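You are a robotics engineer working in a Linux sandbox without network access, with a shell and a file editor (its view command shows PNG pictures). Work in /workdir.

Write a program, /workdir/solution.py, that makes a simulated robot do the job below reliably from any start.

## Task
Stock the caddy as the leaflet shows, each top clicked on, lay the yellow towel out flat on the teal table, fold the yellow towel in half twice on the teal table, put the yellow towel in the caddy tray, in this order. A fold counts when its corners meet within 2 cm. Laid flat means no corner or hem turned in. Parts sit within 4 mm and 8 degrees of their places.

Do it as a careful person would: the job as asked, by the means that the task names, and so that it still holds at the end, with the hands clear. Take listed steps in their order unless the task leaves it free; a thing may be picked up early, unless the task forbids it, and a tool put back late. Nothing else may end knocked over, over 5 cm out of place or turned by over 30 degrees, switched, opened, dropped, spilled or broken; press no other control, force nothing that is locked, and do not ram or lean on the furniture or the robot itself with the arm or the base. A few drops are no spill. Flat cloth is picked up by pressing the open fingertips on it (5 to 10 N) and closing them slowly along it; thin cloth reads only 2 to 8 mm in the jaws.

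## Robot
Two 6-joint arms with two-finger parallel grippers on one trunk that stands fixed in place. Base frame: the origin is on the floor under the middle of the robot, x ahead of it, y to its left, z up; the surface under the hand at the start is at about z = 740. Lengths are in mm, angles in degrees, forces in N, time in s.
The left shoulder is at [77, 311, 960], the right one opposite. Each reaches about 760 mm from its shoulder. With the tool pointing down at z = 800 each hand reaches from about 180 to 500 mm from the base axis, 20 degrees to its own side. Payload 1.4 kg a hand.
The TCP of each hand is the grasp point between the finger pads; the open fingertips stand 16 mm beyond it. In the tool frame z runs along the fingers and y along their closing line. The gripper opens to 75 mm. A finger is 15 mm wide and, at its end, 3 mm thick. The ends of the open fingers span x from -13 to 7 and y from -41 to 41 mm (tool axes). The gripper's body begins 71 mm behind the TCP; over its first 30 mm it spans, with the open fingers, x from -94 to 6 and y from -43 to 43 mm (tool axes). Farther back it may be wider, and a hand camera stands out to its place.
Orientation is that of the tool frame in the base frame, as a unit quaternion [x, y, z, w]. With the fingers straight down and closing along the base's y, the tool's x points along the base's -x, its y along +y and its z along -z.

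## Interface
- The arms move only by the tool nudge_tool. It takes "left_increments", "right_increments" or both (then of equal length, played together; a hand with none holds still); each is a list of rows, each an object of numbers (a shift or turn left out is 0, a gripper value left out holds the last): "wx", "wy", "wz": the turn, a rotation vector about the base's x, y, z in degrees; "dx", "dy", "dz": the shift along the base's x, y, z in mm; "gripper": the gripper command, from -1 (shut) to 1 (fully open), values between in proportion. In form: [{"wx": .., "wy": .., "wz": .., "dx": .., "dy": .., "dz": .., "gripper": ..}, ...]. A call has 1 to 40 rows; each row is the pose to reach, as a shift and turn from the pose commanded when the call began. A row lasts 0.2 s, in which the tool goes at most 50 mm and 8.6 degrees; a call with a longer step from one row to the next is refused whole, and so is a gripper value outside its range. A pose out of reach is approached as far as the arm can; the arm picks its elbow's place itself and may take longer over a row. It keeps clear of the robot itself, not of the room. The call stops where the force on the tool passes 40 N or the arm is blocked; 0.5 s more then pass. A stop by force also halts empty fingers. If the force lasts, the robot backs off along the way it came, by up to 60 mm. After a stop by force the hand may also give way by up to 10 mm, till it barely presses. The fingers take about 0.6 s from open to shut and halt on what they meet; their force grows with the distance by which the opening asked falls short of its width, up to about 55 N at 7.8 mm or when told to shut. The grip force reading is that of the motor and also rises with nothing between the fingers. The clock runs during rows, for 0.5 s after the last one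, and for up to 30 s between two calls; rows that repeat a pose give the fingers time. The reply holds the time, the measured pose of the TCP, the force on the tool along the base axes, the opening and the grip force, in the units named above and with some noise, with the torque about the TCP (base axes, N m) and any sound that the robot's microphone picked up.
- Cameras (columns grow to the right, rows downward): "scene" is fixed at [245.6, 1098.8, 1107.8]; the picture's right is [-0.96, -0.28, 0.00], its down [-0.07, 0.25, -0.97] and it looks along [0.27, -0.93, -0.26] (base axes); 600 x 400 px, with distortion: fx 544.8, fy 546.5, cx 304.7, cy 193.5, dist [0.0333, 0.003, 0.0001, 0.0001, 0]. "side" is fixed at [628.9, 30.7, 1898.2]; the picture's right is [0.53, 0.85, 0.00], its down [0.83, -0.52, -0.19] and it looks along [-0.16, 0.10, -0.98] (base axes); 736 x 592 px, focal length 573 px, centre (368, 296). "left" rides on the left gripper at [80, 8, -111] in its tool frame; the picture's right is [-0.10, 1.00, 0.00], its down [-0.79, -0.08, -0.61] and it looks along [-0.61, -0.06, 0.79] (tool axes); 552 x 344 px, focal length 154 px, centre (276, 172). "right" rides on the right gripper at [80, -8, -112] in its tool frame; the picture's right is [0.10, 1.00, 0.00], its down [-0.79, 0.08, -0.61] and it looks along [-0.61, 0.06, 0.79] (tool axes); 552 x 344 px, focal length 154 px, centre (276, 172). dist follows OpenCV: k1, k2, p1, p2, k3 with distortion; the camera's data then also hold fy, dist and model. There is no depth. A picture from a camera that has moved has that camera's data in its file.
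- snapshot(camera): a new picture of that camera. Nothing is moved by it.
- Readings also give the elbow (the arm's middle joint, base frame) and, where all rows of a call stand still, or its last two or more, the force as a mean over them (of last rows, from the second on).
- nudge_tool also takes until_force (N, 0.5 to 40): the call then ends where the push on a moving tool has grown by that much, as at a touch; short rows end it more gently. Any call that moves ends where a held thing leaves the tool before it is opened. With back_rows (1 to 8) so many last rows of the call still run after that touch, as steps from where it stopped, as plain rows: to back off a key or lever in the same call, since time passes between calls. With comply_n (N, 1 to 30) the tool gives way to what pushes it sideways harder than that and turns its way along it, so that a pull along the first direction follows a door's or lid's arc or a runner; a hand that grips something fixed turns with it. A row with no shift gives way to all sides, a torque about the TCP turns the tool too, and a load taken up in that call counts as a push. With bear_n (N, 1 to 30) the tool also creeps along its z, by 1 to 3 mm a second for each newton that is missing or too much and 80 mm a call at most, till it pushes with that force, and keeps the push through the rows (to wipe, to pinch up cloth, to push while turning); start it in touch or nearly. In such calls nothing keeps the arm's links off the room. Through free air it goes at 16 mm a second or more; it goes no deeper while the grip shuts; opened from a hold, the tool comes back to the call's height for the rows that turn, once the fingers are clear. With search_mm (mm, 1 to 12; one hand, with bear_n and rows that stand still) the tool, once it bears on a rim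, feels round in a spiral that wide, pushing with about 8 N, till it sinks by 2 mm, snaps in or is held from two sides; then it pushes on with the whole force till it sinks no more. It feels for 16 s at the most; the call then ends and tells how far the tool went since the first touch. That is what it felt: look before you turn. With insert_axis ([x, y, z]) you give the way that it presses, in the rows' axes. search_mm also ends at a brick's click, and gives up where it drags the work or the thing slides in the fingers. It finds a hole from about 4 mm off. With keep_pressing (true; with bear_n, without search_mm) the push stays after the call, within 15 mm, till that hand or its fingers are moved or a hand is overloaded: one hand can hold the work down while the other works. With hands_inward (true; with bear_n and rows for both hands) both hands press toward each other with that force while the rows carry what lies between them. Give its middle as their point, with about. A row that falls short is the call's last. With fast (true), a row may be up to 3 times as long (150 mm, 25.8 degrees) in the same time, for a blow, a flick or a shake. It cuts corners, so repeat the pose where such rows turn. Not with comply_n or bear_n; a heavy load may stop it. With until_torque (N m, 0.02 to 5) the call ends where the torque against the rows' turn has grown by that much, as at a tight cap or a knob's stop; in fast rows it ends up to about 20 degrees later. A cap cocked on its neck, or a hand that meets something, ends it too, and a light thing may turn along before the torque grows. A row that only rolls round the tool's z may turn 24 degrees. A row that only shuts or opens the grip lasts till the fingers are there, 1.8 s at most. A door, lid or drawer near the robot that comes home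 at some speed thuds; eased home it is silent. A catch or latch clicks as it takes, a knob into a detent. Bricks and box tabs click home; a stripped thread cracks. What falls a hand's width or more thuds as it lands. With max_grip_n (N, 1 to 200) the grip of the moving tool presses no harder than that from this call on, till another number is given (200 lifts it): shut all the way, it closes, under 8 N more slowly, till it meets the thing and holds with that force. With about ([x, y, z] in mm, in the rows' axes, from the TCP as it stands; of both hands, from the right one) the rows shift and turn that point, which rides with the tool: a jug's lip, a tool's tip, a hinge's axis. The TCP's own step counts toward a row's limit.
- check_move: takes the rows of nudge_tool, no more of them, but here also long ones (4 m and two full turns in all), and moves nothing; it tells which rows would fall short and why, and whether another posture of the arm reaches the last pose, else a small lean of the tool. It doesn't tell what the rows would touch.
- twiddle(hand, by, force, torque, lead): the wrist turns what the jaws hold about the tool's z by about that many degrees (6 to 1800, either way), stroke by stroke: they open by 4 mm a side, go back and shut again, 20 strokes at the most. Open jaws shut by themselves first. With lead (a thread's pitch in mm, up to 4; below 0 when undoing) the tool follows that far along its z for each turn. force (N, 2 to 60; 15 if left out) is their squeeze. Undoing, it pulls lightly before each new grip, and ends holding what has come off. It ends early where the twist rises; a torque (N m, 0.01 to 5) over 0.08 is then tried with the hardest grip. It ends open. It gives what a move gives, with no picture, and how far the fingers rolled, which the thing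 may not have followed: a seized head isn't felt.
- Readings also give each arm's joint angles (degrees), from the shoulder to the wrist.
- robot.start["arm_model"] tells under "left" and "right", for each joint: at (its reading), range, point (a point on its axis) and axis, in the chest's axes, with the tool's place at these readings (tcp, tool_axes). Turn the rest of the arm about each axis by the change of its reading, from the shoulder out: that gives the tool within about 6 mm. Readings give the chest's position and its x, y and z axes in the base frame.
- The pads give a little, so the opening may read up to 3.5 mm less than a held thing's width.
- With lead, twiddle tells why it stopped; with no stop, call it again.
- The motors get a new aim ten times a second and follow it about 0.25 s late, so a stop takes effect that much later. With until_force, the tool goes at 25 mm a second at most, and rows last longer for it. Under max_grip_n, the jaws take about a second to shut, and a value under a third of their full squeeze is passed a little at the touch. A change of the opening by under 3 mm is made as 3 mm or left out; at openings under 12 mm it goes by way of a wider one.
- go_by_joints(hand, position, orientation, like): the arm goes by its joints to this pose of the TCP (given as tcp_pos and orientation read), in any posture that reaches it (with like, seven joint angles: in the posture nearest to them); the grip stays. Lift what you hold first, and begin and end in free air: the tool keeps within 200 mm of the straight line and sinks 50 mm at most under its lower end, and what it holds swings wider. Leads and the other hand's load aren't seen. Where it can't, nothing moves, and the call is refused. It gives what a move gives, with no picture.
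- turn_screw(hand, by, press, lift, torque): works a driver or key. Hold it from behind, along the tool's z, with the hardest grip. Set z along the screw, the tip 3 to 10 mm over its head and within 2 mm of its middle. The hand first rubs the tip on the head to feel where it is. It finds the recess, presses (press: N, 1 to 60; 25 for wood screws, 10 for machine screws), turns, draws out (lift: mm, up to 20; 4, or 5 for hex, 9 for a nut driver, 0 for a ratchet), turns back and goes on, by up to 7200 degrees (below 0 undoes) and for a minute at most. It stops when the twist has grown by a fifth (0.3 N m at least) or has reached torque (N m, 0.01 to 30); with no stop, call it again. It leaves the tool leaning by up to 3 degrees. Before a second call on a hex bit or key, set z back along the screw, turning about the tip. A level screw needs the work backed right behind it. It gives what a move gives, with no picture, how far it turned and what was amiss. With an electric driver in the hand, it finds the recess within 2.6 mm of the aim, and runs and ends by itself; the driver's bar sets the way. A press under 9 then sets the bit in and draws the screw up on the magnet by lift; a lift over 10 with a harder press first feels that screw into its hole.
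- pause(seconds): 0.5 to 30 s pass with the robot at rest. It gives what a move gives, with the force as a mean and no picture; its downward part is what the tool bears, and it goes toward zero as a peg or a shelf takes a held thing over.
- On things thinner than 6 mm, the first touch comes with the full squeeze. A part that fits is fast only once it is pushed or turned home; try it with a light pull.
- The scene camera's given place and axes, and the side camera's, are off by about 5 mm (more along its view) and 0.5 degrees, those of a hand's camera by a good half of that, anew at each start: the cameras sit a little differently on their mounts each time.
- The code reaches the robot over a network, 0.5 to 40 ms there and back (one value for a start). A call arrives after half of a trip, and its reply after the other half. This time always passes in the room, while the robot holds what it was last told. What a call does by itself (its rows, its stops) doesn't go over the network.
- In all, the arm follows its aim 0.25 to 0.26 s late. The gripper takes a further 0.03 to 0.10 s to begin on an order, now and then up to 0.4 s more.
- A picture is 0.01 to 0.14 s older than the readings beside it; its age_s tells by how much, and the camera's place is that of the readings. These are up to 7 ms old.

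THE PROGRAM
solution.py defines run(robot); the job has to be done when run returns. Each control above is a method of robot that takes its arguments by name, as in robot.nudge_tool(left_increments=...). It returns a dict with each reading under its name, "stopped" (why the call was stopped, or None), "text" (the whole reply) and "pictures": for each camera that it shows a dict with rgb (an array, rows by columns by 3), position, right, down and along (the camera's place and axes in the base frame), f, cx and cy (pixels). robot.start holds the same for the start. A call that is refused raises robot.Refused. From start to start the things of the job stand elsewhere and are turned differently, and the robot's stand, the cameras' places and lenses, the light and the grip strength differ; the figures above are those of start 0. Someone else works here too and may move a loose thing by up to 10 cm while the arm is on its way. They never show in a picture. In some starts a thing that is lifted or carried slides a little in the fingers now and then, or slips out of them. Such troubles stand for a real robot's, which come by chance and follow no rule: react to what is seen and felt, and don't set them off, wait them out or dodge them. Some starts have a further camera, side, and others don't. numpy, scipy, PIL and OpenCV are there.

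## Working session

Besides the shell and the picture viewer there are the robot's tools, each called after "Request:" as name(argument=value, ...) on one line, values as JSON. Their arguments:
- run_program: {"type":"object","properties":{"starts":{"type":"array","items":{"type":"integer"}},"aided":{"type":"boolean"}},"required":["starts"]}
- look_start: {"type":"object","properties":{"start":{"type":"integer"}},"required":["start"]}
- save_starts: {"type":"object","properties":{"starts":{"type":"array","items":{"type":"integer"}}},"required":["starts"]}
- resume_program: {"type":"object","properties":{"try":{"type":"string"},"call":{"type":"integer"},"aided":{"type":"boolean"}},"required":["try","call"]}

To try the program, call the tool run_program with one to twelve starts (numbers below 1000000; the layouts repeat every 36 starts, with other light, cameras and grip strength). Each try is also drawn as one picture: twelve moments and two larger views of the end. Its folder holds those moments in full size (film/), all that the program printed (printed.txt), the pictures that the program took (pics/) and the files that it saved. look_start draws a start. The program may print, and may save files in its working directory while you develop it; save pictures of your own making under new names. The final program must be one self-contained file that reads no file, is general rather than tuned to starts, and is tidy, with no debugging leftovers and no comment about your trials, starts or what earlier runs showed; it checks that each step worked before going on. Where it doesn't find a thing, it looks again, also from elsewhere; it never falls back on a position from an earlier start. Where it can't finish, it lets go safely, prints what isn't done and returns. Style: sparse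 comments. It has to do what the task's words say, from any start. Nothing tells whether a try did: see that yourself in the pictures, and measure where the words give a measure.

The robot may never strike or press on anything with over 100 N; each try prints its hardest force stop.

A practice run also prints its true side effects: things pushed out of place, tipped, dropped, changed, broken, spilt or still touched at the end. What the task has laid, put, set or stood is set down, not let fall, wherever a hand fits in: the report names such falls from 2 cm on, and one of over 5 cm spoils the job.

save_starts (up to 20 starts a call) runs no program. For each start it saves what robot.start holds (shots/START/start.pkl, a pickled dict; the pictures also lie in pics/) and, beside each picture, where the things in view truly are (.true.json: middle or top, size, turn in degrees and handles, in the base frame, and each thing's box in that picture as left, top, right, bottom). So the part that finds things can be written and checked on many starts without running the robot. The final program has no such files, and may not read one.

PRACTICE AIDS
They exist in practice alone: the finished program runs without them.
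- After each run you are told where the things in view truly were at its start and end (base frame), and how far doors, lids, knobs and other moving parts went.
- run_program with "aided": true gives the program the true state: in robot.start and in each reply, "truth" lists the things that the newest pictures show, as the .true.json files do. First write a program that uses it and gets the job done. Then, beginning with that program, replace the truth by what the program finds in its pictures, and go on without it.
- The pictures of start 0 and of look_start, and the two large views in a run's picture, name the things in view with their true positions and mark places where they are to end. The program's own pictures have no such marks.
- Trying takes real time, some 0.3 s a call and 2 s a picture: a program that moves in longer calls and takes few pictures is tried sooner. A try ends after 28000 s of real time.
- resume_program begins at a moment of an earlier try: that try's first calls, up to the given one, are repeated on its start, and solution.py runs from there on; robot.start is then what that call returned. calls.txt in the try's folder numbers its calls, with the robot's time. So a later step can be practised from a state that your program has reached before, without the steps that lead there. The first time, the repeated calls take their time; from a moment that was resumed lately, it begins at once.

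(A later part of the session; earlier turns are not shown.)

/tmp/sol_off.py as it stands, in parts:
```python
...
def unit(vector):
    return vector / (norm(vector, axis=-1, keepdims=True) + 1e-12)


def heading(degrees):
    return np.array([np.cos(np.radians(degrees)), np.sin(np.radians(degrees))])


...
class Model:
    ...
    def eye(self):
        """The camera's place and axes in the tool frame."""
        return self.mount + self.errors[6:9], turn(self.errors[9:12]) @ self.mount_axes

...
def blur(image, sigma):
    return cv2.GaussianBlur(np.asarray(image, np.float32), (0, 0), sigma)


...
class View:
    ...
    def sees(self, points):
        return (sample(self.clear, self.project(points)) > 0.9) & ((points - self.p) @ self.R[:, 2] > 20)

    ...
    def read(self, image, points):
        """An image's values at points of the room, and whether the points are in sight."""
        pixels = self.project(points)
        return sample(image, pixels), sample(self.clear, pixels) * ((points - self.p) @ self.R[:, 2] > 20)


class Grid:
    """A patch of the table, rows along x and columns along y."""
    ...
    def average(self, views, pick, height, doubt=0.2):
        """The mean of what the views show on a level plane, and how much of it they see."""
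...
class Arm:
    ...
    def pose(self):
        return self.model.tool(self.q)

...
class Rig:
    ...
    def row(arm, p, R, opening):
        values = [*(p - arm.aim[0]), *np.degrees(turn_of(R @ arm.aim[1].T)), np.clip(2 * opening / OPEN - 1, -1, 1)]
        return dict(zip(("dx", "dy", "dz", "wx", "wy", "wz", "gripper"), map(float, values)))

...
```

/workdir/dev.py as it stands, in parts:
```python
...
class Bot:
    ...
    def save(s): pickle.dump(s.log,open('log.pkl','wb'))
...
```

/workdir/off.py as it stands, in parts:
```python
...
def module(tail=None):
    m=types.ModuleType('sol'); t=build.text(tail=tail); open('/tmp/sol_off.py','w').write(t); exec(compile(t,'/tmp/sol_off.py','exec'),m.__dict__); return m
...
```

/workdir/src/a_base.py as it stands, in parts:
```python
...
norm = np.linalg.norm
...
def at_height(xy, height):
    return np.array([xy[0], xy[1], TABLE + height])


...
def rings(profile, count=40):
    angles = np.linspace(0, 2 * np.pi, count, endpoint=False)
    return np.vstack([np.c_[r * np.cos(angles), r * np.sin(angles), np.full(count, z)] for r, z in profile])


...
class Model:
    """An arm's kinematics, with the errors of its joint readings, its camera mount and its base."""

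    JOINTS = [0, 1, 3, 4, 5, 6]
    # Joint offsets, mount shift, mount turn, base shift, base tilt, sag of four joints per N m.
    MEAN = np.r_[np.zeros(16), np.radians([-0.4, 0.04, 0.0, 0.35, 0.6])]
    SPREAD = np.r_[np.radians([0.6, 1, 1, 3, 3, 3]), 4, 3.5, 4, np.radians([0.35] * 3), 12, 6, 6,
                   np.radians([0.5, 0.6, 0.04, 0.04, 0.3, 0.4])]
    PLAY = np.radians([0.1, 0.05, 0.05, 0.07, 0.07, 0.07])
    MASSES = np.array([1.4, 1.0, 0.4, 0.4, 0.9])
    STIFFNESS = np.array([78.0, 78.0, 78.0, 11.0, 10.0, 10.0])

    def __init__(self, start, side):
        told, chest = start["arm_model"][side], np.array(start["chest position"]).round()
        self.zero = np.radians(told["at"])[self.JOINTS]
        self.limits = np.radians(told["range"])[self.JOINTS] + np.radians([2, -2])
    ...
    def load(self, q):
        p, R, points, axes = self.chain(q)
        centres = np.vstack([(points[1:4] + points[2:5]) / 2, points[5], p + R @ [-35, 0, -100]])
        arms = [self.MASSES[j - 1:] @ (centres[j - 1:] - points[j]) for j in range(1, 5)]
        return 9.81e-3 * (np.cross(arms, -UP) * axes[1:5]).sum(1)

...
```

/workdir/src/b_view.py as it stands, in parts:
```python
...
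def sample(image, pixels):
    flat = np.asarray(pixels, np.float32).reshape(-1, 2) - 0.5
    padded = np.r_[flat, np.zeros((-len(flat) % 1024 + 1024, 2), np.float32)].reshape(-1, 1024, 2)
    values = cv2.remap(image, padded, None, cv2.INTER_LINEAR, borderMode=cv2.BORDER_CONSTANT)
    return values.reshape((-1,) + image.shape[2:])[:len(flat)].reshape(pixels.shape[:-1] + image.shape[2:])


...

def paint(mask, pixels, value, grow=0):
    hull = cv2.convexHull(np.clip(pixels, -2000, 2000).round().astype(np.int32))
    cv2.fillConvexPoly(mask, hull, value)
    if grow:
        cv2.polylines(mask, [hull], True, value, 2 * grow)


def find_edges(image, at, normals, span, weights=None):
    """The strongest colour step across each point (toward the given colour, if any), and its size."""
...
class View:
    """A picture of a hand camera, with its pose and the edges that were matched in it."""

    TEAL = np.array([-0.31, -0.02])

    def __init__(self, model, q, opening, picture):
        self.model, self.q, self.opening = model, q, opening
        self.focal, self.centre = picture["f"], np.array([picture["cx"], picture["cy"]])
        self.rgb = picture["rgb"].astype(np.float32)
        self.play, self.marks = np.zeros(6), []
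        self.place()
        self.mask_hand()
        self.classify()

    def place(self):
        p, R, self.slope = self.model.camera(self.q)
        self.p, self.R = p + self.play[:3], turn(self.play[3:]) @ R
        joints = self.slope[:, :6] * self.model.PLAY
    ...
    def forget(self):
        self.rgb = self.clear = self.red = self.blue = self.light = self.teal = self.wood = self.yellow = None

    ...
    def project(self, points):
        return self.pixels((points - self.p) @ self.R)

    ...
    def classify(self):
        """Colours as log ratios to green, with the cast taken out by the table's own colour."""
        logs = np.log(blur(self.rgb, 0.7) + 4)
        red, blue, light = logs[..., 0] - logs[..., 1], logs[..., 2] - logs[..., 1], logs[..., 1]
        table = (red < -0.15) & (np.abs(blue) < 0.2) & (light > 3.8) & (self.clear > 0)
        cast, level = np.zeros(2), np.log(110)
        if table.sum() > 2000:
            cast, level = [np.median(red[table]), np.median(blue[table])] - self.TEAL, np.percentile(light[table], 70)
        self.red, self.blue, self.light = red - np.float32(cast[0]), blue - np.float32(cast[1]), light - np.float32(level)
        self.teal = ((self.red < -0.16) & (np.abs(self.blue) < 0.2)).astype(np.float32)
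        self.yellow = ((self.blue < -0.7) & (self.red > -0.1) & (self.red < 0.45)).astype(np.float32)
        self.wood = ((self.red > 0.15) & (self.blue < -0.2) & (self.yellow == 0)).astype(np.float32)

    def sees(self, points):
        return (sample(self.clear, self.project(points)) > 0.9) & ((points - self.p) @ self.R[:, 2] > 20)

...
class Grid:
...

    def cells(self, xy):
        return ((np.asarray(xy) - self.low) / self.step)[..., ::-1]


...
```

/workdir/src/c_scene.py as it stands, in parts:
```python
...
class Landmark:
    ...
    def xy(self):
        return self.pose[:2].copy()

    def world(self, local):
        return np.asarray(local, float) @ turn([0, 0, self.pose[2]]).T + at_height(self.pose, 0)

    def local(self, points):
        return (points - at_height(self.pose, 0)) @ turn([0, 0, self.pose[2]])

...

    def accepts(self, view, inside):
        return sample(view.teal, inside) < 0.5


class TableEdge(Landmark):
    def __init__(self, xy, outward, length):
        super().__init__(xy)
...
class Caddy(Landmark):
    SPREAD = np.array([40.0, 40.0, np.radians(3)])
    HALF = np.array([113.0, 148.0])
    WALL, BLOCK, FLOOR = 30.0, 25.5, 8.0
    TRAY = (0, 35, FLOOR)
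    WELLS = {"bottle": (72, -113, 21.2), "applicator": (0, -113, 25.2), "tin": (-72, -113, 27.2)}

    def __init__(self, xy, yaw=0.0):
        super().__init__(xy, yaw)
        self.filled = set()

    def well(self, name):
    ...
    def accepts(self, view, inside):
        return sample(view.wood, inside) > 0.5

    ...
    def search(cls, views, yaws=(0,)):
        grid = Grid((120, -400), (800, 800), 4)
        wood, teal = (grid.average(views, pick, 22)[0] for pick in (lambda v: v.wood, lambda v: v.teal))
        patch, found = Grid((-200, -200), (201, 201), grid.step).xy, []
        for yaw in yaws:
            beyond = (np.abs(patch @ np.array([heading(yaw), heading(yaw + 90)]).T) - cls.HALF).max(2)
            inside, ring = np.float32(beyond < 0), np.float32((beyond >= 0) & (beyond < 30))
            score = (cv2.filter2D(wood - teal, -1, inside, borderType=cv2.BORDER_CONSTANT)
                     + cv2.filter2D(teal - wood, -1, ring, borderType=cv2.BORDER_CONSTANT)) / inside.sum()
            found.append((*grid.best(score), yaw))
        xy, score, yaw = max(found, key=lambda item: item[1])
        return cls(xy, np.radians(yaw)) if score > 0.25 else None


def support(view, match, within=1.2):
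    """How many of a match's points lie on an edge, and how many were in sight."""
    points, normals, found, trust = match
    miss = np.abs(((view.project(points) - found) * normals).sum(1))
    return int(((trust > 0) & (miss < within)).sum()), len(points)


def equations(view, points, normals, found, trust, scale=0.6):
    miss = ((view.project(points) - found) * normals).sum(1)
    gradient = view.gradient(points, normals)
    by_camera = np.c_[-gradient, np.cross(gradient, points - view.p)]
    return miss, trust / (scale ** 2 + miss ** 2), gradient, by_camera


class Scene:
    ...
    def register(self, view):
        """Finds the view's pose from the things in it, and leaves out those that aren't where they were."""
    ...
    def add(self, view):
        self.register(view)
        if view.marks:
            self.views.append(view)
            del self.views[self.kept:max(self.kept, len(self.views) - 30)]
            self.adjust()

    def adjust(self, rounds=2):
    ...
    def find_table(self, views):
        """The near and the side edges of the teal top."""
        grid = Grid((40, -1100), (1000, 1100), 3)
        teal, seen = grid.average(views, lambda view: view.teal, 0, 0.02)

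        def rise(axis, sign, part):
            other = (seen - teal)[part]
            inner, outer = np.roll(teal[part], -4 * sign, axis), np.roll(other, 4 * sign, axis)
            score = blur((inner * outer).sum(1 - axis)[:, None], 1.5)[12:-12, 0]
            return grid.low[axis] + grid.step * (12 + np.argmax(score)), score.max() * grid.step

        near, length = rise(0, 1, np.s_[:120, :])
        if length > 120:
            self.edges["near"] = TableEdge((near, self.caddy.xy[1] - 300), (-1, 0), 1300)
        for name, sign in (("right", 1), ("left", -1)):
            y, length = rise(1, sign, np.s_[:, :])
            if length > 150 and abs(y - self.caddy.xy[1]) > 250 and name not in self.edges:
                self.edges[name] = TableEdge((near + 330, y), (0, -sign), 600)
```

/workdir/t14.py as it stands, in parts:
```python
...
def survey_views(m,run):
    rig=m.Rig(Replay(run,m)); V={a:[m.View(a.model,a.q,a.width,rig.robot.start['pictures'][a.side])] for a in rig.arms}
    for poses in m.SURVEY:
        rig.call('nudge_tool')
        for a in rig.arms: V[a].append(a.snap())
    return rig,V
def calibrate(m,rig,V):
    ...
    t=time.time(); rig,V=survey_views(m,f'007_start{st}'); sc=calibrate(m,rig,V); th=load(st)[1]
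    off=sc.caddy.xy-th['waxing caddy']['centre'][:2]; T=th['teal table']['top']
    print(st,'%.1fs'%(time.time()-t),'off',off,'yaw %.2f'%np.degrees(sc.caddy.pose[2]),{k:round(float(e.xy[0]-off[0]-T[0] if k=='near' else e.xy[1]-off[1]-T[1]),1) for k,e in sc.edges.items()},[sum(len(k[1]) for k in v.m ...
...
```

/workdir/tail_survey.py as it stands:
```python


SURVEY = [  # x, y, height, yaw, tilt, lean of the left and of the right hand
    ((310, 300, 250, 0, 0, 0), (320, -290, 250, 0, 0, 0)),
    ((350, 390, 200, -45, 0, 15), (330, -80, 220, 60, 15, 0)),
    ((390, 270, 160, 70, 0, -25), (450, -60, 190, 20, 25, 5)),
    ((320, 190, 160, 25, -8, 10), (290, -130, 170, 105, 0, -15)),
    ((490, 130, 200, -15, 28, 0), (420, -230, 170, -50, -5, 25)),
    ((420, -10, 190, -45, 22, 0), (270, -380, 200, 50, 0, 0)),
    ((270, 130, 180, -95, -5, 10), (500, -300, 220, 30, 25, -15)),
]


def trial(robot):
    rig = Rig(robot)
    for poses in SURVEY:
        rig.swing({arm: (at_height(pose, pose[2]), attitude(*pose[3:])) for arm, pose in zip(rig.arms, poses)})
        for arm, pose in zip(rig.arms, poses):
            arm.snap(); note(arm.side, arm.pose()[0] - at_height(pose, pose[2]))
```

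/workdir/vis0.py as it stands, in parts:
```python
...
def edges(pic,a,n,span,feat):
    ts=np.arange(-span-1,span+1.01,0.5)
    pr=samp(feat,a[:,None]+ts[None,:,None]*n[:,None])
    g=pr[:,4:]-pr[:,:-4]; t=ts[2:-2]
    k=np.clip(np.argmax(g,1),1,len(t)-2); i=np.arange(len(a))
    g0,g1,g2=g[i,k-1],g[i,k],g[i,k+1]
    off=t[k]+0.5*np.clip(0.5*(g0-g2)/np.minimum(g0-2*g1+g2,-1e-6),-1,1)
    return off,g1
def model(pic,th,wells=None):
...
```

```bash
cd /workdir && python3 - <<'E'
p='src/a_base.py'; s=open(p).read()
s=s.replace("np.radians([-0.4, 0.04,","np.radians([-0.9, 0.04,").replace("np.radians([0.5, 0.6, 0.04,","np.radians([0.25, 0.4, 0.04,").replace("np.radians([0.6, 1, 1, 3, 3, 3]), 4, 3.5, 4, np.radians([0.35] * 3), 12, 6, 6,","np.radians([0.5, 0.7, 0.7, 3, 3, 3]), 3.5, 3, 3.5, np.radians([0.35] * 3), 12, 4, 4,")
open(p,'w').write(s)
p='src/c_scene.py'; s=open(p).read()
s=s.replace('''        for name, sign in (("right", 1), ("left", -1)):
            y, length = rise(1, sign, np.s_[:, :])
            if length > 150 and abs(y - self.caddy.xy[1]) > 250 and name not in self.edges:
                self.edges[name] = TableEdge((near + 330, y), (0, -sign), 600)
''','''        for name, sign in (("right", 1), ("left", -1)):
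            y, length = rise(1, sign, sign * (self.caddy.xy[1] - grid.xy[..., 1]) > 200)
            if length > 150:
                self.edges[name] = TableEdge((near + 330, y), (0, -sign), 600)
''').replace('''            other = (seen - teal)[part]
            inner, outer = np.roll(teal[part], -4 * sign, axis), np.roll(other, 4 * sign, axis)
            score = blur((inner * outer).sum(1 - axis)[:, None], 1.5)[12:-12, 0]
''','''            inner, outer = np.roll(teal, -4 * sign, axis), np.roll(seen - teal, 4 * sign, axis)
            score = blur((inner * outer * part).sum(1 - axis)[:, None], 1.5)[12:-12, 0]
''').replace("rise(0, 1, np.s_[:120, :])","rise(0, 1, grid.xy[..., 0] < self.caddy.xy[0])")
open(p,'w').write(s)
E
cat > t15.py <<'E'
from t14 import *; from common import save,up
m=module('tail_survey.py'); S={}; ims=[]
tops={'wax tin':(40,18),'wax applicator':(28,19),'polish bottle':(98,4),'wax tin lid':(13,22),'polish cap':(20,6),'applicator grip':(28,8),'waxing caddy':(8,60)}
for st in (0,2,3,4,15,18,20,22,24,27,28,32):
    rig,V=survey_views(m,f'007_start{st}'); sc=calibrate(m,rig,V); th=load(st)[1]
    off=sc.caddy.xy-th['waxing caddy']['centre'][:2]; vs=sc.views
    for n,(h,r) in tops.items():
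        X=m.rings([(r,h),(r*0.7,h)],12)+m.at_height(th[n]['centre'][:2]+off,0); c=[]
        for v in vs:
            if v.sees(X).all() and m.norm(X[0]-v.p)<420: c.append([np.median(v.read(i,X)[0]) for i in(v.red,v.blue,v.light)])
        S.setdefault(n,[]).extend(c)
    if st in(2,18,27,28):
        g=m.Grid((120,-620),(900,620),2.5); a,w=g.average(vs,lambda v:v.rgb,0,0.0); ims.append(a.clip(0,255).astype(np.uint8)[::-1,::-1])
np.set_printoptions(precision=2)
for n,c in S.items(): print(n,len(c),*np.percentile(c,[3,15,50,85,97],axis=0).T)
save('v/a.png',np.vstack([np.hstack(ims[:2]),np.hstack(ims[2:])]))
E
python3 t15.py
```

```text
wax tin 61 [-0.03  0.01  0.08  0.11  0.12] [-0.44 -0.43 -0.41 -0.35 -0.32] [0.4  0.46 0.51 0.58 0.6 ]
wax applicator 54 [0.02 0.03 0.06 0.08 0.08] [-0.06 -0.06 -0.04 -0.02 -0.  ] [-0.93 -0.85 -0.74 -0.6  -0.36]
polish bottle 62 [-0.08 -0.01  0.03  0.05  0.06] [-0.07 -0.07 -0.06 -0.03  0.03] [0.43 0.48 0.54 0.61 0.65]
wax tin lid 39 [-0.59 -0.56 -0.42 -0.26 -0.22] [-0.53 -0.51 -0.37 -0.29 -0.24] [-0.19 -0.12 -0.    0.12  0.14]
polish cap 63 [0.18 0.23 0.3  0.36 0.38] [0.43 0.53 0.64 0.71 0.75] [-0.63 -0.59 -0.49 -0.38 -0.16]
applicator grip 58 [-0.07  0.01  0.04  0.06  0.08] [-0.05 -0.05 -0.03 -0.01 -0.  ] [-1.01 -0.83 -0.71 -0.46 -0.19]
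waxing caddy 19 [0.26 0.28 0.3  0.31 0.32] [-0.43 -0.43 -0.42 -0.4  -0.39] [-0.15 -0.15 -0.1  -0.05 -0.04]
```

View /workdir/v/a.png

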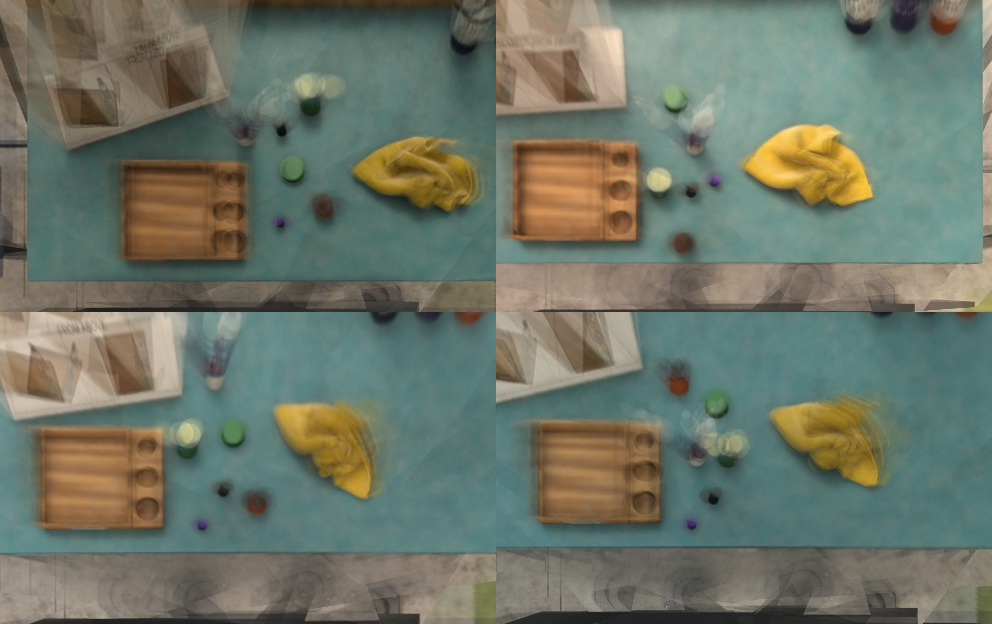

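```bash
cd /workdir && python3 - <<'E'
p='src/b_view.py'; s=open(p).read()
old=s[s.index("        self.teal = ((self.red < -0.16)"):s.index("    def sees(self")]
s=s.replace(old,'''        self.teal, self.wood = self.shade("teal"), self.shade("wood")

    def shade(self, name):
        inside = np.ones(self.red.shape, bool)
        for channel, (low, high) in zip((self.red, self.blue, self.light), self.SHADES[name]):
            inside &= (channel > low) & (channel < high)
        return inside.astype(np.float32)

''')
s=s.replace('''    TEAL = np.array([-0.31, -0.02])
''','''    TEAL = np.array([-0.31, -0.02])
    # Ranges of red, blue and lightness.
    SHADES = {"teal": ((-9, -0.16), (-0.15, 0.2), (-9, 9)), "wood": ((0.15, 0.6), (-0.7, -0.2), (-9, 9)),
              "yellow": ((-0.1, 0.45), (-9, -0.65), (-9, 9)), "cream": ((-0.14, 0.18), (-0.65, -0.22), (0.15, 9)),
              "white": ((-0.12, 0.15), (-0.2, 0.1), (-0.05, 9)), "grey": ((-0.12, 0.2), (-0.15, 0.1), (-9, -0.05)),
              "green": ((-9, -0.1), (-9, -0.16), (-9, 9)), "purple": ((0.05, 9), (0.3, 9), (-9, 9))}
''').replace("self.teal = self.wood = self.yellow = None","self.teal = self.wood = None")
s=s.replace('''    def cells(self, xy):''','''    def patch(self, radius):
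        reach = self.step * np.ceil(radius / self.step)
        return Grid((-reach, -reach), (reach + self.step / 2, reach + self.step / 2), self.step).xy

    def cells(self, xy):''')
s=s.replace('''def paint(mask''','''def mean_under(image, kernel):
    return cv2.filter2D(np.float32(image), -1, np.float32(kernel / kernel.sum()), borderType=cv2.BORDER_CONSTANT)


def paint(mask''')
open(p,'w').write(s)
p='src/c_scene.py'; s=open(p).read()
old=s[s.index("        patch, found = Grid((-200"):s.index("        xy, score, yaw = max(found")]
s=s.replace(old,'''        patch, found = grid.patch(220), []
        for yaw in yaws:
            beyond = (np.abs(patch @ np.array([heading(yaw), heading(yaw + 90)]).T) - cls.HALF).max(2)
            score = mean_under(wood - teal, beyond < 0) + 0.5 * mean_under(teal - wood, (beyond >= 0) & (beyond < 30))
            found.append((*grid.best(score), yaw))
''')
s=s.replace('''    def accepts(self, view, inside):
        return sample(view.wood, inside) > 0.5
''','''    def accepts(self, view, inside):
        return sample(view.wood, inside) > 0.5

    def gap(self, points):
        return (np.abs(self.local(points)) - [*self.HALF, self.WALL]).max(-1)
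''')
open(p,'w').write(s)
E
cat > src/d_parts.py <<'E'


class Kind:
    """A turned part: convex pieces as (radius, height) profiles, and the round patch that gives it away."""

    def __init__(self, pieces, shade, patch, grasp):
        self.pieces, self.shade, self.patch, self.grasp = pieces, shade, patch, grasp
        self.radius = max(r for piece in pieces for r, _ in piece)
        self.height = max(z for piece in pieces for _, z in piece)
        self.clouds = [rings(piece) for piece in pieces]


KINDS = {
    "tin": Kind([[(26, 0), (26, 40)]], "cream", (23, 39), 35),
    "cap": Kind([[(11.5, 0), (11.5, 20)]], "purple", (11, 16), 19),
    "bottle": Kind([[(20, 0), (20, 70), (17, 77), (9, 82)], [(8, 82), (8, 98)]], "white", (17, 80), 56),
    "applicator": Kind([[(24, 0), (24, 25), (23, 28)], [(6.5, 28), (6.5, 38)]], "grey", (22, 29), 32),
    "lid": Kind([[(29.5, 0), (29.5, 13)]], "green", (29, 11), 18),
    "grip": Kind([[(13, 0), (15, 22), (15, 26), (13, 28)]], "grey", (14, 24), 22),
}


def silhouette(view, kind, origin, axes):
    """Points of a part's outline, their outward normals in the picture and their weights."""
    clouds = [cloud @ axes.T + origin for cloud in kind.clouds]
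    hulls = []
    for cloud in clouds:
        pixels = view.project(cloud)
        order = cv2.convexHull(np.float32(pixels), returnPoints=False).ravel()
        along = np.roll(pixels[order], -1, 0) - pixels[order]
        hulls.append((cloud[order], pixels[order], unit(np.c_[along[:, 1], -along[:, 0]]), norm(along, axis=1)))
    pieces = []
    for hull in hulls:
        corners, _, normals, lengths = hull
        counts = np.clip(lengths / 2.5, 1, 15).astype(int)
        edge = np.repeat(np.arange(len(counts)), counts)
        share = np.concatenate([(np.arange(count) + 0.5) / count for count in counts])
        points = corners[edge] + share[:, None] * (np.roll(corners, -1, 0) - corners)[edge]
        outside = view.sees(points)
        for other in hulls:
            if other is not hull:
                outside &= ((view.project(points)[:, None] - other[1]) * other[2]).sum(2).max(1) > 1
        pieces.append((points[outside], normals[edge][outside], np.minimum(lengths / counts / 2.5, 1)[edge][outside]))
    return [np.concatenate(column) for column in zip(*pieces)]


def match_outline(view, points, normals, trust, span):
    found, size = find_edges(view.rgb, view.project(points), normals, span)
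    good = (size > 5) & (sample(view.clear, found + 2 * normals) > 0.9) & (sample(view.teal, found - 2 * normals) < 0.9)
    return points, normals, found, trust * good


class Part(Landmark):
    """A part that stands upright, with its foot at a height over the table."""

    def __init__(self, name, xy, foot=0.0):
        super().__init__(xy)
        self.name, self.kind, self.foot = name, KINDS[name], foot
        self.resting = foot == 0

    @property
    def origin(self):
        return at_height(self.pose, self.foot)

    def match(self, view, span):
        points, normals, trust = silhouette(view, self.kind, self.origin, np.eye(3))
        distance = norm(self.origin - view.p)
        return match_outline(view, points, normals, trust * np.clip((480 - distance) / 300, 0, 0.6), span)

    def refine(self, views, spans=(4, 3, 2, 2)):
        """Fits the place to the outline in the views; returns the share of the outline that is matched."""
        for span in spans:
            H, g, hits, count = 0.02 * np.eye(2), np.zeros(2), 0, 0
            for view in views:
                match = match_outline(view, *silhouette(view, self.kind, self.origin, np.eye(3)), span)
                miss, weight, gradient, _ = equations(view, *match, 0.35 * span)
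                J = gradient[:, :2]
                H, g = H + J.T @ (J * weight[:, None]), g + J.T @ (weight * miss)
                hits, count = np.add((hits, count), support(view, match))
            self.pose[:2] -= np.linalg.solve(H, g)
        self.first = self.pose.copy()
        return hits / max(count, 15)

    def gap(self, points):
        offset = points - self.origin
        return np.maximum(norm(offset[..., :2], axis=-1) - self.kind.radius, offset[..., 2] - self.kind.height)

    @classmethod
    def search(cls, name, views, grid, others):
        """The best place for the part on the grid, outside the other things, or None."""
        kind, distance = KINDS[name], norm(grid.patch(60), axis=2)
        radius, height = kind.patch
        shade, seen = grid.average(views, lambda view: view.shade(kind.shade), height, 0.05)
        teal = grid.average(views, lambda view: view.teal, 0, 0.05)[0]
        score = (mean_under(shade, distance < radius - 1)
                 - mean_under(shade, (distance > radius + 4) & (distance < radius + 12))
                 - mean_under(teal, distance < kind.radius - 3))
        score *= np.minimum(4 * mean_under(teal, (distance > kind.radius + 4) & (distance < kind.radius + 25)), 1)
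        for other in others:
            score[other.gap(grid.points(0)) < kind.radius - 6] = 0
        for _ in range(3):
            xy, best = grid.best(score)
            if best < 0.3:
                return None
            part = cls(name, xy)
            near = sorted(views, key=lambda view: norm(view.p - part.origin))[:8]
            matched = part.refine(near)
            part.score = (best, matched, grid.best(np.where(norm(grid.xy - xy, axis=2) < 35, 0, score))[1])  #dev
            if matched > 0.45:
                return part
            score[norm(grid.xy - xy, axis=2) < 25] = 0
        return None


class Leaflet(Landmark):
    """The leaflet's stand, a tent of card; its place is the middle of its front edge."""

    WIDTH, DEPTH, HEIGHT = 420.0, 193.0, 265.0

    def gap(self, points):
        x, y, z = np.moveaxis(self.local(points), -1, 0)
        across, rise = unit(np.array([self.HEIGHT, self.DEPTH / 2]))
        return np.maximum((np.abs(x - self.DEPTH / 2) - self.DEPTH / 2) * across + z * rise, np.abs(y) - self.WIDTH / 2)

    @classmethod
    def search(cls, views):
        grid = Grid((300, -400), (950, 900), 5)
        white, teal = (grid.average(views, lambda view: view.shade(name), 0, 0.05)[0] for name in ("white", "teal"))
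        patch, found = grid.patch(280), []
        for yaw in range(-40, 41, 2):
            x, beyond = patch @ heading(yaw), np.abs(patch @ heading(yaw + 90)) - cls.WIDTH / 2
            score = (mean_under(white - teal, (x > 0) & (x < 30) & (beyond < 0))
                     + mean_under(teal - white, (x < 0) & (x > -25) & (beyond < 0))
                     + 0.3 * mean_under(teal - white, (x > 0) & (x < 60) & (beyond > 0) & (beyond < 25)))
            found.append((*grid.best(score), yaw))
        xy, score, yaw = max(found, key=lambda item: item[1])
        return cls(xy, np.radians(yaw)) if score > 0.6 else None
E
cat > t15.py <<'E'
from t14 import *; from common import save,up
m=module('tail_survey.py'); N={'tin':'wax tin','applicator':'wax applicator','bottle':'polish bottle','lid':'wax tin lid','cap':'polish cap','grip':'applicator grip'}
for st in (0,2,3,4,15,18,20,22,24,27,28,32):
    rig,V=survey_views(m,f'007_start{st}'); sc=calibrate(m,rig,V); th=load(st)[1]; t=time.time()
    vs=V[rig.left]+V[rig.right]
    lf=m.Leaflet.search(vs); g=m.Grid((sc.edges['near'].xy[0],-600),(850,600),3)
    for n in m.KINDS:
        p=m.Part.search(n,vs,g,[sc.caddy,lf,*sc.parts.values()])
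        if p: sc.parts[n]=p
        else: print('MISSING',n)
    e0={n:p.xy-sc.caddy.xy+th['waxing caddy']['centre'][:2]-th[N[n]]['centre'][:2] for n,p in sc.parts.items()}
    for v in vs: sc.register(v)
    sc.views=[v for v in vs if v.marks]; sc.adjust(3)
    off=sc.caddy.xy-th['waxing caddy']['centre'][:2]
    print(st,'%.1fs'%(time.time()-t),'leaflet',lf.world([96,0,0])[:2]-off,round(np.degrees(lf.pose[2])),th.get('leaflet',{}).get('centre'),th.get('leaflet',{}).get('yaw'))
    print('   ',*['%s %s %d/%d/%d'%(n[:3],p.xy-off-th[N[n]]['centre'][:2],*(100*np.array(p.score))) for n,p in sc.parts.items()])
E
python3 t15.py
```

```text
0 2.5s leaflet [728.6 445.3] -8 None None
    tin [1.1 0.1] 76/76/18 cap [ 0.3 -1.6] 87/79/7 bot [ 1.7 -0.2] 55/73/16 app [ 4.4 -0. ] 83/86/34 lid [ 3.4 -1.7] 71/77/0 gri [ 388.6 -666.8] 51/55/38
MISSING grip
2 2.6s leaflet [680.9 278.5] 18 None None
    tin [ 2.3 -1.2] 68/88/16 cap [-0.1 -1. ] 90/84/18 bot [ 1.1 -0.9] 42/80/25 app [1. 0.] 91/84/21 lid [ 0.5 -0. ] 92/84/0
3 2.7s leaflet [638.6 374.4] -2 [636.0, 372.0, 873.0] -93.0
    tin [ 0.3 -0.4] 91/74/6 cap [ 0.3 -1.3] 92/74/23 bot [ 0.4 -3.1] 66/48/41 app [ 2.2 -1.2] 92/88/18 lid [ 0.8 -1.5] 91/92/0 gri [-0.2 -0.7] 65/63/33
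MISSING grip
4 2.2s leaflet [752.6 403.2] 6 None None
    tin [ 0.  -3.2] 78/68/8 cap [ 3.6 -3.3] 65/93/23 bot [ 2.8 -0.5] 57/78/19 app [ 1.7 -1.3] 92/89/0 lid [ 1.6 -2. ] 87/90/0
15 2.9s leaflet [625.9 262.3] -2 None None
    tin [ 1.  -0.4] 72/72/25 cap [0.7 0.1] 83/82/7 bot [0.3 0.6] 72/65/33 app [-0.2 -0.2] 92/86/25 lid [ 0.4 -0.8] 93/67/4 gri [-0.1 -1. ] 35/55/27
18 2.6s leaflet [720.4 500.6] 4 None None
    tin [0.9 0.2] 80/76/24 cap [ 1.2 -2.7] 88/84/15 bot [ 3.2 -1.6] 58/80/30 app [ 0.2 -1.7] 92/96/31 lid [ 2.5 -1.6] 78/87/0 gri [ 424.4 -609.9] 50/52/40
20 2.7s leaflet [607.7 479.6] -10 [610.0, 482.0, 873.0] -100.0
    tin [ 0.6 -0.8] 82/67/5 cap [ 1.5 -0.1] 87/89/31 bot [3.1 0.2] 48/73/33 app [0.6 0.1] 93/92/17 lid [ 2.9 -1.8] 85/77/0 gri [-0.9 -0.1] 45/50/32
22 2.4s leaflet [786.3 243.1] 10 None None
    tin [ 1.1 -0.1] 78/74/19 cap [-0.2 -2.1] 91/65/7 bot [-0.2 -0.5] 74/57/18 app [ 3.6 -0.5] 92/91/23 lid [ 3.1 -1.8] 82/83/0 gri [-0.9 -2.5] 64/87/22
24 2.4s leaflet [773.3 387.2] -14 None None
    tin [ 3.  -1.4] 74/75/21 cap [ 0.8 -0.8] 64/67/20 bot [ 1.9 -0.9] 61/68/54 app [ 0.4 -1.8] 89/62/24 lid [ 0.7 -0.4] 92/93/1 gri [0.4 0.1] 47/73/41
27 2.3s leaflet [752.1 379.3] 8 None None
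    tin [ 2.8 -0.8] 78/86/10 cap [ 0.1 -1.3] 88/76/12 bot [ 5.6 -1.6] 46/88/11 app [ 0.3 -2.7] 91/81/3 lid [ 1.8 -1.8] 80/88/0 gri [ 0.  -1.1] 36/54/16
MISSING grip
28 2.2s leaflet [786.4 477.4] 14 None None
    tin [ 2.8 -2.7] 75/83/7 cap [ 0.  -1.6] 90/88/26 bot [ 2.3 -0.7] 59/82/23 app [5.5 0.2] 85/95/0 lid [ 4.  -2.1] 73/92/0
MISSING grip
32 2.4s leaflet [786.9 321.2] 14 None None
    tin [ 0.8 -0.6] 73/74/18 cap [-0.2 -0.5] 93/86/25 bot [ 2.6 -1.3] 54/75/3 app [ 0.2 -2.3] 92/73/11 lid [ 2.  -0.7] 58/77/0
```

```bash
cd /workdir && cat > t16.py <<'E'
from t14 import *; from common import save,up
m=module('tail_survey.py'); N={'tin':'wax tin','applicator':'wax applicator','bottle':'polish bottle','lid':'wax tin lid','cap':'polish cap','grip':'applicator grip'}
names=['dx','dy','wall','block','foot','wellr','wellz','near','left','right']+[n+k for n in N for k in('_r','_h')]; E=len(names)
HH=np.zeros((E,E)); GG=np.zeros(E); ims=[]
for st in (0,2,3,4,15,18,20,22,24,27,28,32):
    rig,V=survey_views(m,f'007_start{st}'); sc=calibrate(m,rig,V); th=load(st)[1]
    vs=V[rig.left]+V[rig.right]; off=sc.caddy.xy-th['waxing caddy']['centre'][:2]
    for n in N:
        p=m.Part(n,th[N[n]]['centre'][:2]+off); p.refine(sorted(vs,key=lambda v:m.norm(v.p-p.origin))[:8]); sc.parts[n]=p
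    for v in vs: sc.register(v)
    T=np.array(th['teal table']['top'][:2])+off
    for n,p in sc.parts.items(): p.first[:2]=th[N[n]]['centre'][:2]+off; p.SPREAD=np.array([.3,.3,1e-4])
    sc.caddy.first[:2]=sc.caddy.xy; sc.caddy.SPREAD=np.array([.05,.05,1e-4]); sc.caddy.first[2]=0
    for k,e in sc.edges.items():
        e.SPREAD=np.array([.3,.3,1e-4]); e.first=e.pose.copy()
        if k=='near': e.first[0]=T[0]-338
        else: e.first[1]=T[1]+(695 if k=='left' else -695)
    sc.views=[v for v in vs if v.marks]; sc.adjust(5)
    n=len(sc.covariance); C=np.zeros((n,E))
    for v in sc.views:
        for lm,local,normals,found,trust in v.marks:
            P=lm.world(local); miss,w,g,J=m.equations(v,P,normals,found,trust); D=np.zeros((len(P),E)); x,y,z=local.T
            if lm is sc.caddy:
                ex=abs(abs(x)-113)<.05; ey=abs(abs(y)-148)<.05; well=~(ex|ey); ft=z<1
                D[:,0]=ex*~ft*np.sign(x)*g[:,0]; D[:,1]=ey*~ft*np.sign(y)*g[:,1]; D[:,2]=(z>29)*g[:,2]; D[:,3]=(abs(z-25.5)<.1)*~well*g[:,2]
                D[:,4]=ft*(ex*np.sign(x)*g[:,0]+ey*np.sign(y)*g[:,1]); c=np.c_[np.round(x/72)*72,0*x-113]; D[:,5]=well*(m.unit(local[:,:2]-c)*g[:,:2]).sum(1); D[:,6]=well*g[:,2]
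            elif isinstance(lm,m.Part):
                i=names.index(lm.name+'_r'); D[:,i]=(m.unit(local[:,:2])*g[:,:2]).sum(1); D[:,i+1]=z/lm.kind.height*g[:,2]
            else: D[:,names.index([k for k,e in sc.edges.items() if e is lm][0])]=g@lm.outward
            spin=(g*np.cross(m.UP,P-m.at_height(lm.pose,0))).sum(1); JJ=np.c_[J@v.slope,g[:,:2],spin,J]; idx=np.r_[sc.columns[v.model],sc.columns[lm],sc.columns[v]]
            C[idx]+=JJ.T@(D*w[:,None]); HH+=D.T@(D*w[:,None]); GG+=D.T@(w*miss)
    HH-=C.T@sc.covariance@C
    if st in(2,3,18):
        for nm,p in sc.parts.items():
            v=min([v for v in vs if v.sees(p.origin[None]+[0,0,20]).all()],key=lambda v:m.norm(v.p-p.origin)); c=v.project(p.origin+[0,0,p.kind.height/2]).round()
            a=up(cv2.getRectSubPix(v.rgb,(51,51),tuple(c)).clip(0,255).astype(np.uint8),5)
            for q in v.project(m.silhouette(v,p.kind,p.origin,np.eye(3))[0]): cv2.circle(a,tuple(((q-c+25)*5).astype(int)),1,(255,0,0),-1)
            ims.append(a)
d=-np.linalg.solve(HH,GG); print(*['%s %.2f(%.2f)'%x for x in zip(names,d,np.sqrt(np.diag(np.linalg.inv(HH))))],sep=' | ')
save('v/a.png',np.vstack([np.hstack(ims[i:i+6]) for i in(0,6,12)]))
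E
python3 t16.py
```

```text
dx 0.09(0.05) | dy 0.07(0.06) | wall -2.07(0.15) | block -2.16(0.14) | foot -0.45(0.07) | wellr -0.38(0.02) | wellz -2.55(0.12) | near 1.38(0.11) | left 1.68(0.30) | right 2.01(0.58) | tin_r -0.62(0.06) | tin_h -0.81(0.17) | applicator_r -0.05(0.04) | applicator_h 0.14(0.24) | bottle_r -0.13(0.04) | bottle_h -1.17(0.17) | lid_r -0.27(0.08) | lid_h -1.45(0.23) | cap_r -0.39(0.07) | cap_h -1.78(0.26) | grip_r -0.49(0.08) | grip_h -2.19(0.27)
```

View /workdir/v/a.png

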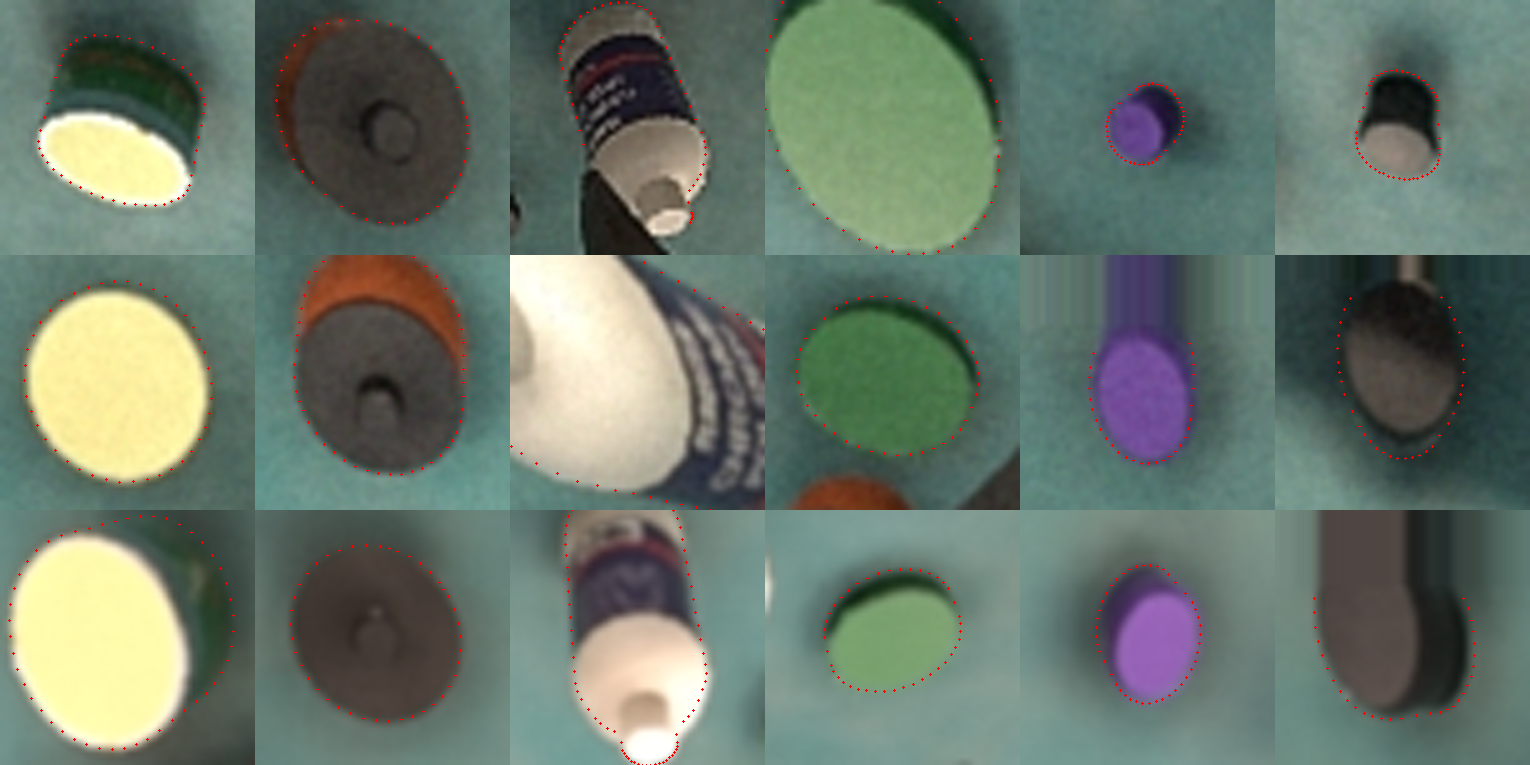

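```bash
cd /workdir && python3 - <<'E'
p='src/c_scene.py'; s=open(p).read()
s=s.replace("30.0, 25.5, 8.0","28.5, 23.7, 8.0").replace("21.2)","20.8)").replace("25.2)","24.8)").replace("27.2)","26.8)")
open(p,'w').write(s)
p='src/d_parts.py'; s=open(p).read()
old=s[s.index('    "tin": Kind'):s.index("}\n\n\ndef silhouette")]
s=s.replace(old,'''    "tin": Kind([[(25.6, 0), (25.6, 38.5), (24.8, 39.7)]], "cream", (23, 39), 35),
    "cap": Kind([[(11.3, 0), (11.3, 17.5), (10.3, 19.2)]], "purple", (11, 16), 19),
    "bottle": Kind([[(19.9, 0), (19.9, 70), (17, 76.5), (9, 81.5)], [(8, 81.5), (8, 97.3)]], "white", (17, 80), 56),
    "applicator": Kind([[(24, 0), (24, 25), (23, 28.3)], [(6.5, 28.3), (6.5, 38)]], "grey", (22, 29), 32),
    "lid": Kind([[(29.3, 0), (29.3, 11), (28.5, 12.2)]], "green", (29, 11), 18),
    "grip": Kind([[(12.7, 0), (14.6, 21), (14.6, 24.5), (12.5, 26.6)]], "black", (13, 22), 22),
''')
s=s.replace("        for other in others:\n","        score[np.min([norm(grid.xy - view.model.base[:2], axis=2) for view in views], axis=0) > 790] = 0\n        for other in others:\n")
open(p,'w').write(s)
p='src/b_view.py'; s=open(p).read()
s=s.replace('''"green": ((-9, -0.1), (-9, -0.16), (-9, 9)), "purple": ((0.05, 9), (0.3, 9), (-9, 9))}''','''"green": ((-9, -0.1), (-9, -0.16), (-9, 9)), "purple": ((0.05, 9), (0.3, 9), (-9, 9)),
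              "black": ((-0.15, 0.2), (-0.2, 0.15), (-9, 0.3))}''').replace('''        return inside.astype(np.float32)
''','''        if name == "black":
            inside |= self.light < -1.2
        return inside.astype(np.float32)
''')
open(p,'w').write(s)
E
python3 t15.py | grep -v leaflet
```

```text
    tin [ 0.7 -0. ] 79/84/18 cap [ 0.3 -0.8] 91/90/8 bot [0.5 0.2] 56/77/17 app [ 2.1 -0.1] 84/94/8 lid [ 1.7 -0.6] 71/82/0 gri [-0.4 -0.2] 36/56/23
MISSING grip
    tin [ 0.1 -0.5] 70/91/15 cap [ 0.  -0.5] 93/92/19 bot [ 0.1 -0.7] 42/83/25 app [0.4 0.6] 90/95/22 lid [-0.3  0.5] 91/81/0
    tin [ 0.4 -0.2] 91/75/6 cap [ 0.1 -0.2] 90/81/28 bot [ 0.2 -2.6] 65/49/42 app [ 0.7 -0.3] 91/97/20 lid [ 0.4 -0.9] 91/93/0 gri [-0.2 -0.2] 66/75/29
MISSING grip
    tin [ 0.  -1.3] 83/82/8 cap [ 1.4 -1.7] 72/96/23 bot [1.5 0.2] 58/83/20 app [ 0.9 -0.3] 91/99/0 lid [ 0.4 -0.6] 88/90/0
    tin [ 0.2 -0.2] 76/84/24 cap [-0.4  0.4] 87/90/7 bot [0.3 0.6] 72/76/39 app [0.2 0.4] 92/98/24 lid [ 0.2 -0.4] 92/72/4 gri [0.1 0.1] 31/56/25
    tin [0.6 0.7] 79/79/24 cap [ 0.7 -1.3] 89/88/15 bot [ 1.6 -0.7] 58/81/29 app [ 0.3 -1. ] 92/98/32 lid [ 0.3 -0.7] 79/85/0 gri [-0.5 -0. ] 34/60/32
    tin [ 0.2 -0.1] 83/76/4 cap [0.6 0.4] 90/95/34 bot [1.2 0.4] 50/72/34 app [0.3 0.3] 93/96/19 lid [ 1.3 -0.6] 84/82/0 gri [-0.7 -0.1] 48/61/30
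    tin [0.7 0.2] 81/83/17 cap [-0.3 -0.9] 90/71/7 bot [-0.1  0.2] 72/69/18 app [ 1.3 -0.4] 90/99/25 lid [ 1.4 -0.9] 83/82/0 gri [-1.2 -1. ] 73/87/33
    tin [ 1.2 -0.8] 78/81/20 cap [ 0.2 -0.3] 67/70/19 bot [ 1.  -0.6] 62/81/22 app [ 0.4 -0.5] 90/85/13 lid [ 0.5 -0.3] 93/94/1 gri [0.6 0.1] 44/74/35
    tin [ 1.6 -0.5] 80/89/10 cap [ 0.  -0.6] 89/90/13 bot [ 2.2 -1. ] 48/90/8 app [-0. -1.] 91/95/5 lid [ 0.4 -0.6] 80/93/0 gri [ 0.4 -0.8] 40/63/19
MISSING grip
    tin [ 1.5 -1.2] 78/86/8 cap [ 0.2 -0.8] 90/91/28 bot [ 0.9 -0.1] 59/84/24 app [2.3 0.3] 85/97/0 lid [ 1.8 -1. ] 75/92/0
MISSING grip
    tin [0.4 0.1] 75/80/17 cap [-0.1  0.3] 91/92/26 bot [ 1.5 -0.6] 55/78/4 app [-0. -1.] 92/96/19 lid [ 0.6 -0.1] 58/78/0
```

```bash
cd /workdir && cat > t17.py <<'E'
from t14 import *; from common import save,up
m=module('tail_survey.py'); ims=[]
for st in (2,4,28,32,15):
    rig,V=survey_views(m,f'007_start{st}'); sc=calibrate(m,rig,V); th=load(st)[1]
    vs=V[rig.left]+V[rig.right]; off=sc.caddy.xy-th['waxing caddy']['centre'][:2]; o=m.at_height(th['applicator grip']['centre'][:2]+off,15); row=[];row2=[]
    for v in sorted([v for v in vs if v.sees(o[None])[0]],key=lambda v:m.norm(v.p-o))[:6]:
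        c=tuple(v.project(o).round()); row.append(up(cv2.getRectSubPix(v.rgb,(40,40),c).clip(0,255).astype(np.uint8),3)); row.append(up((255*cv2.getRectSubPix(np.dstack([v.shade('black'),v.teal*.5,v.teal*0]),(40,40),c)).astype(np.uint8),3))
    while len(row)<12: row.append(row[0]*0)
    ims.append(np.hstack(row))
save('v/a.png',np.vstack(ims))
E
python3 t17.py
```

```text
(no output)
```

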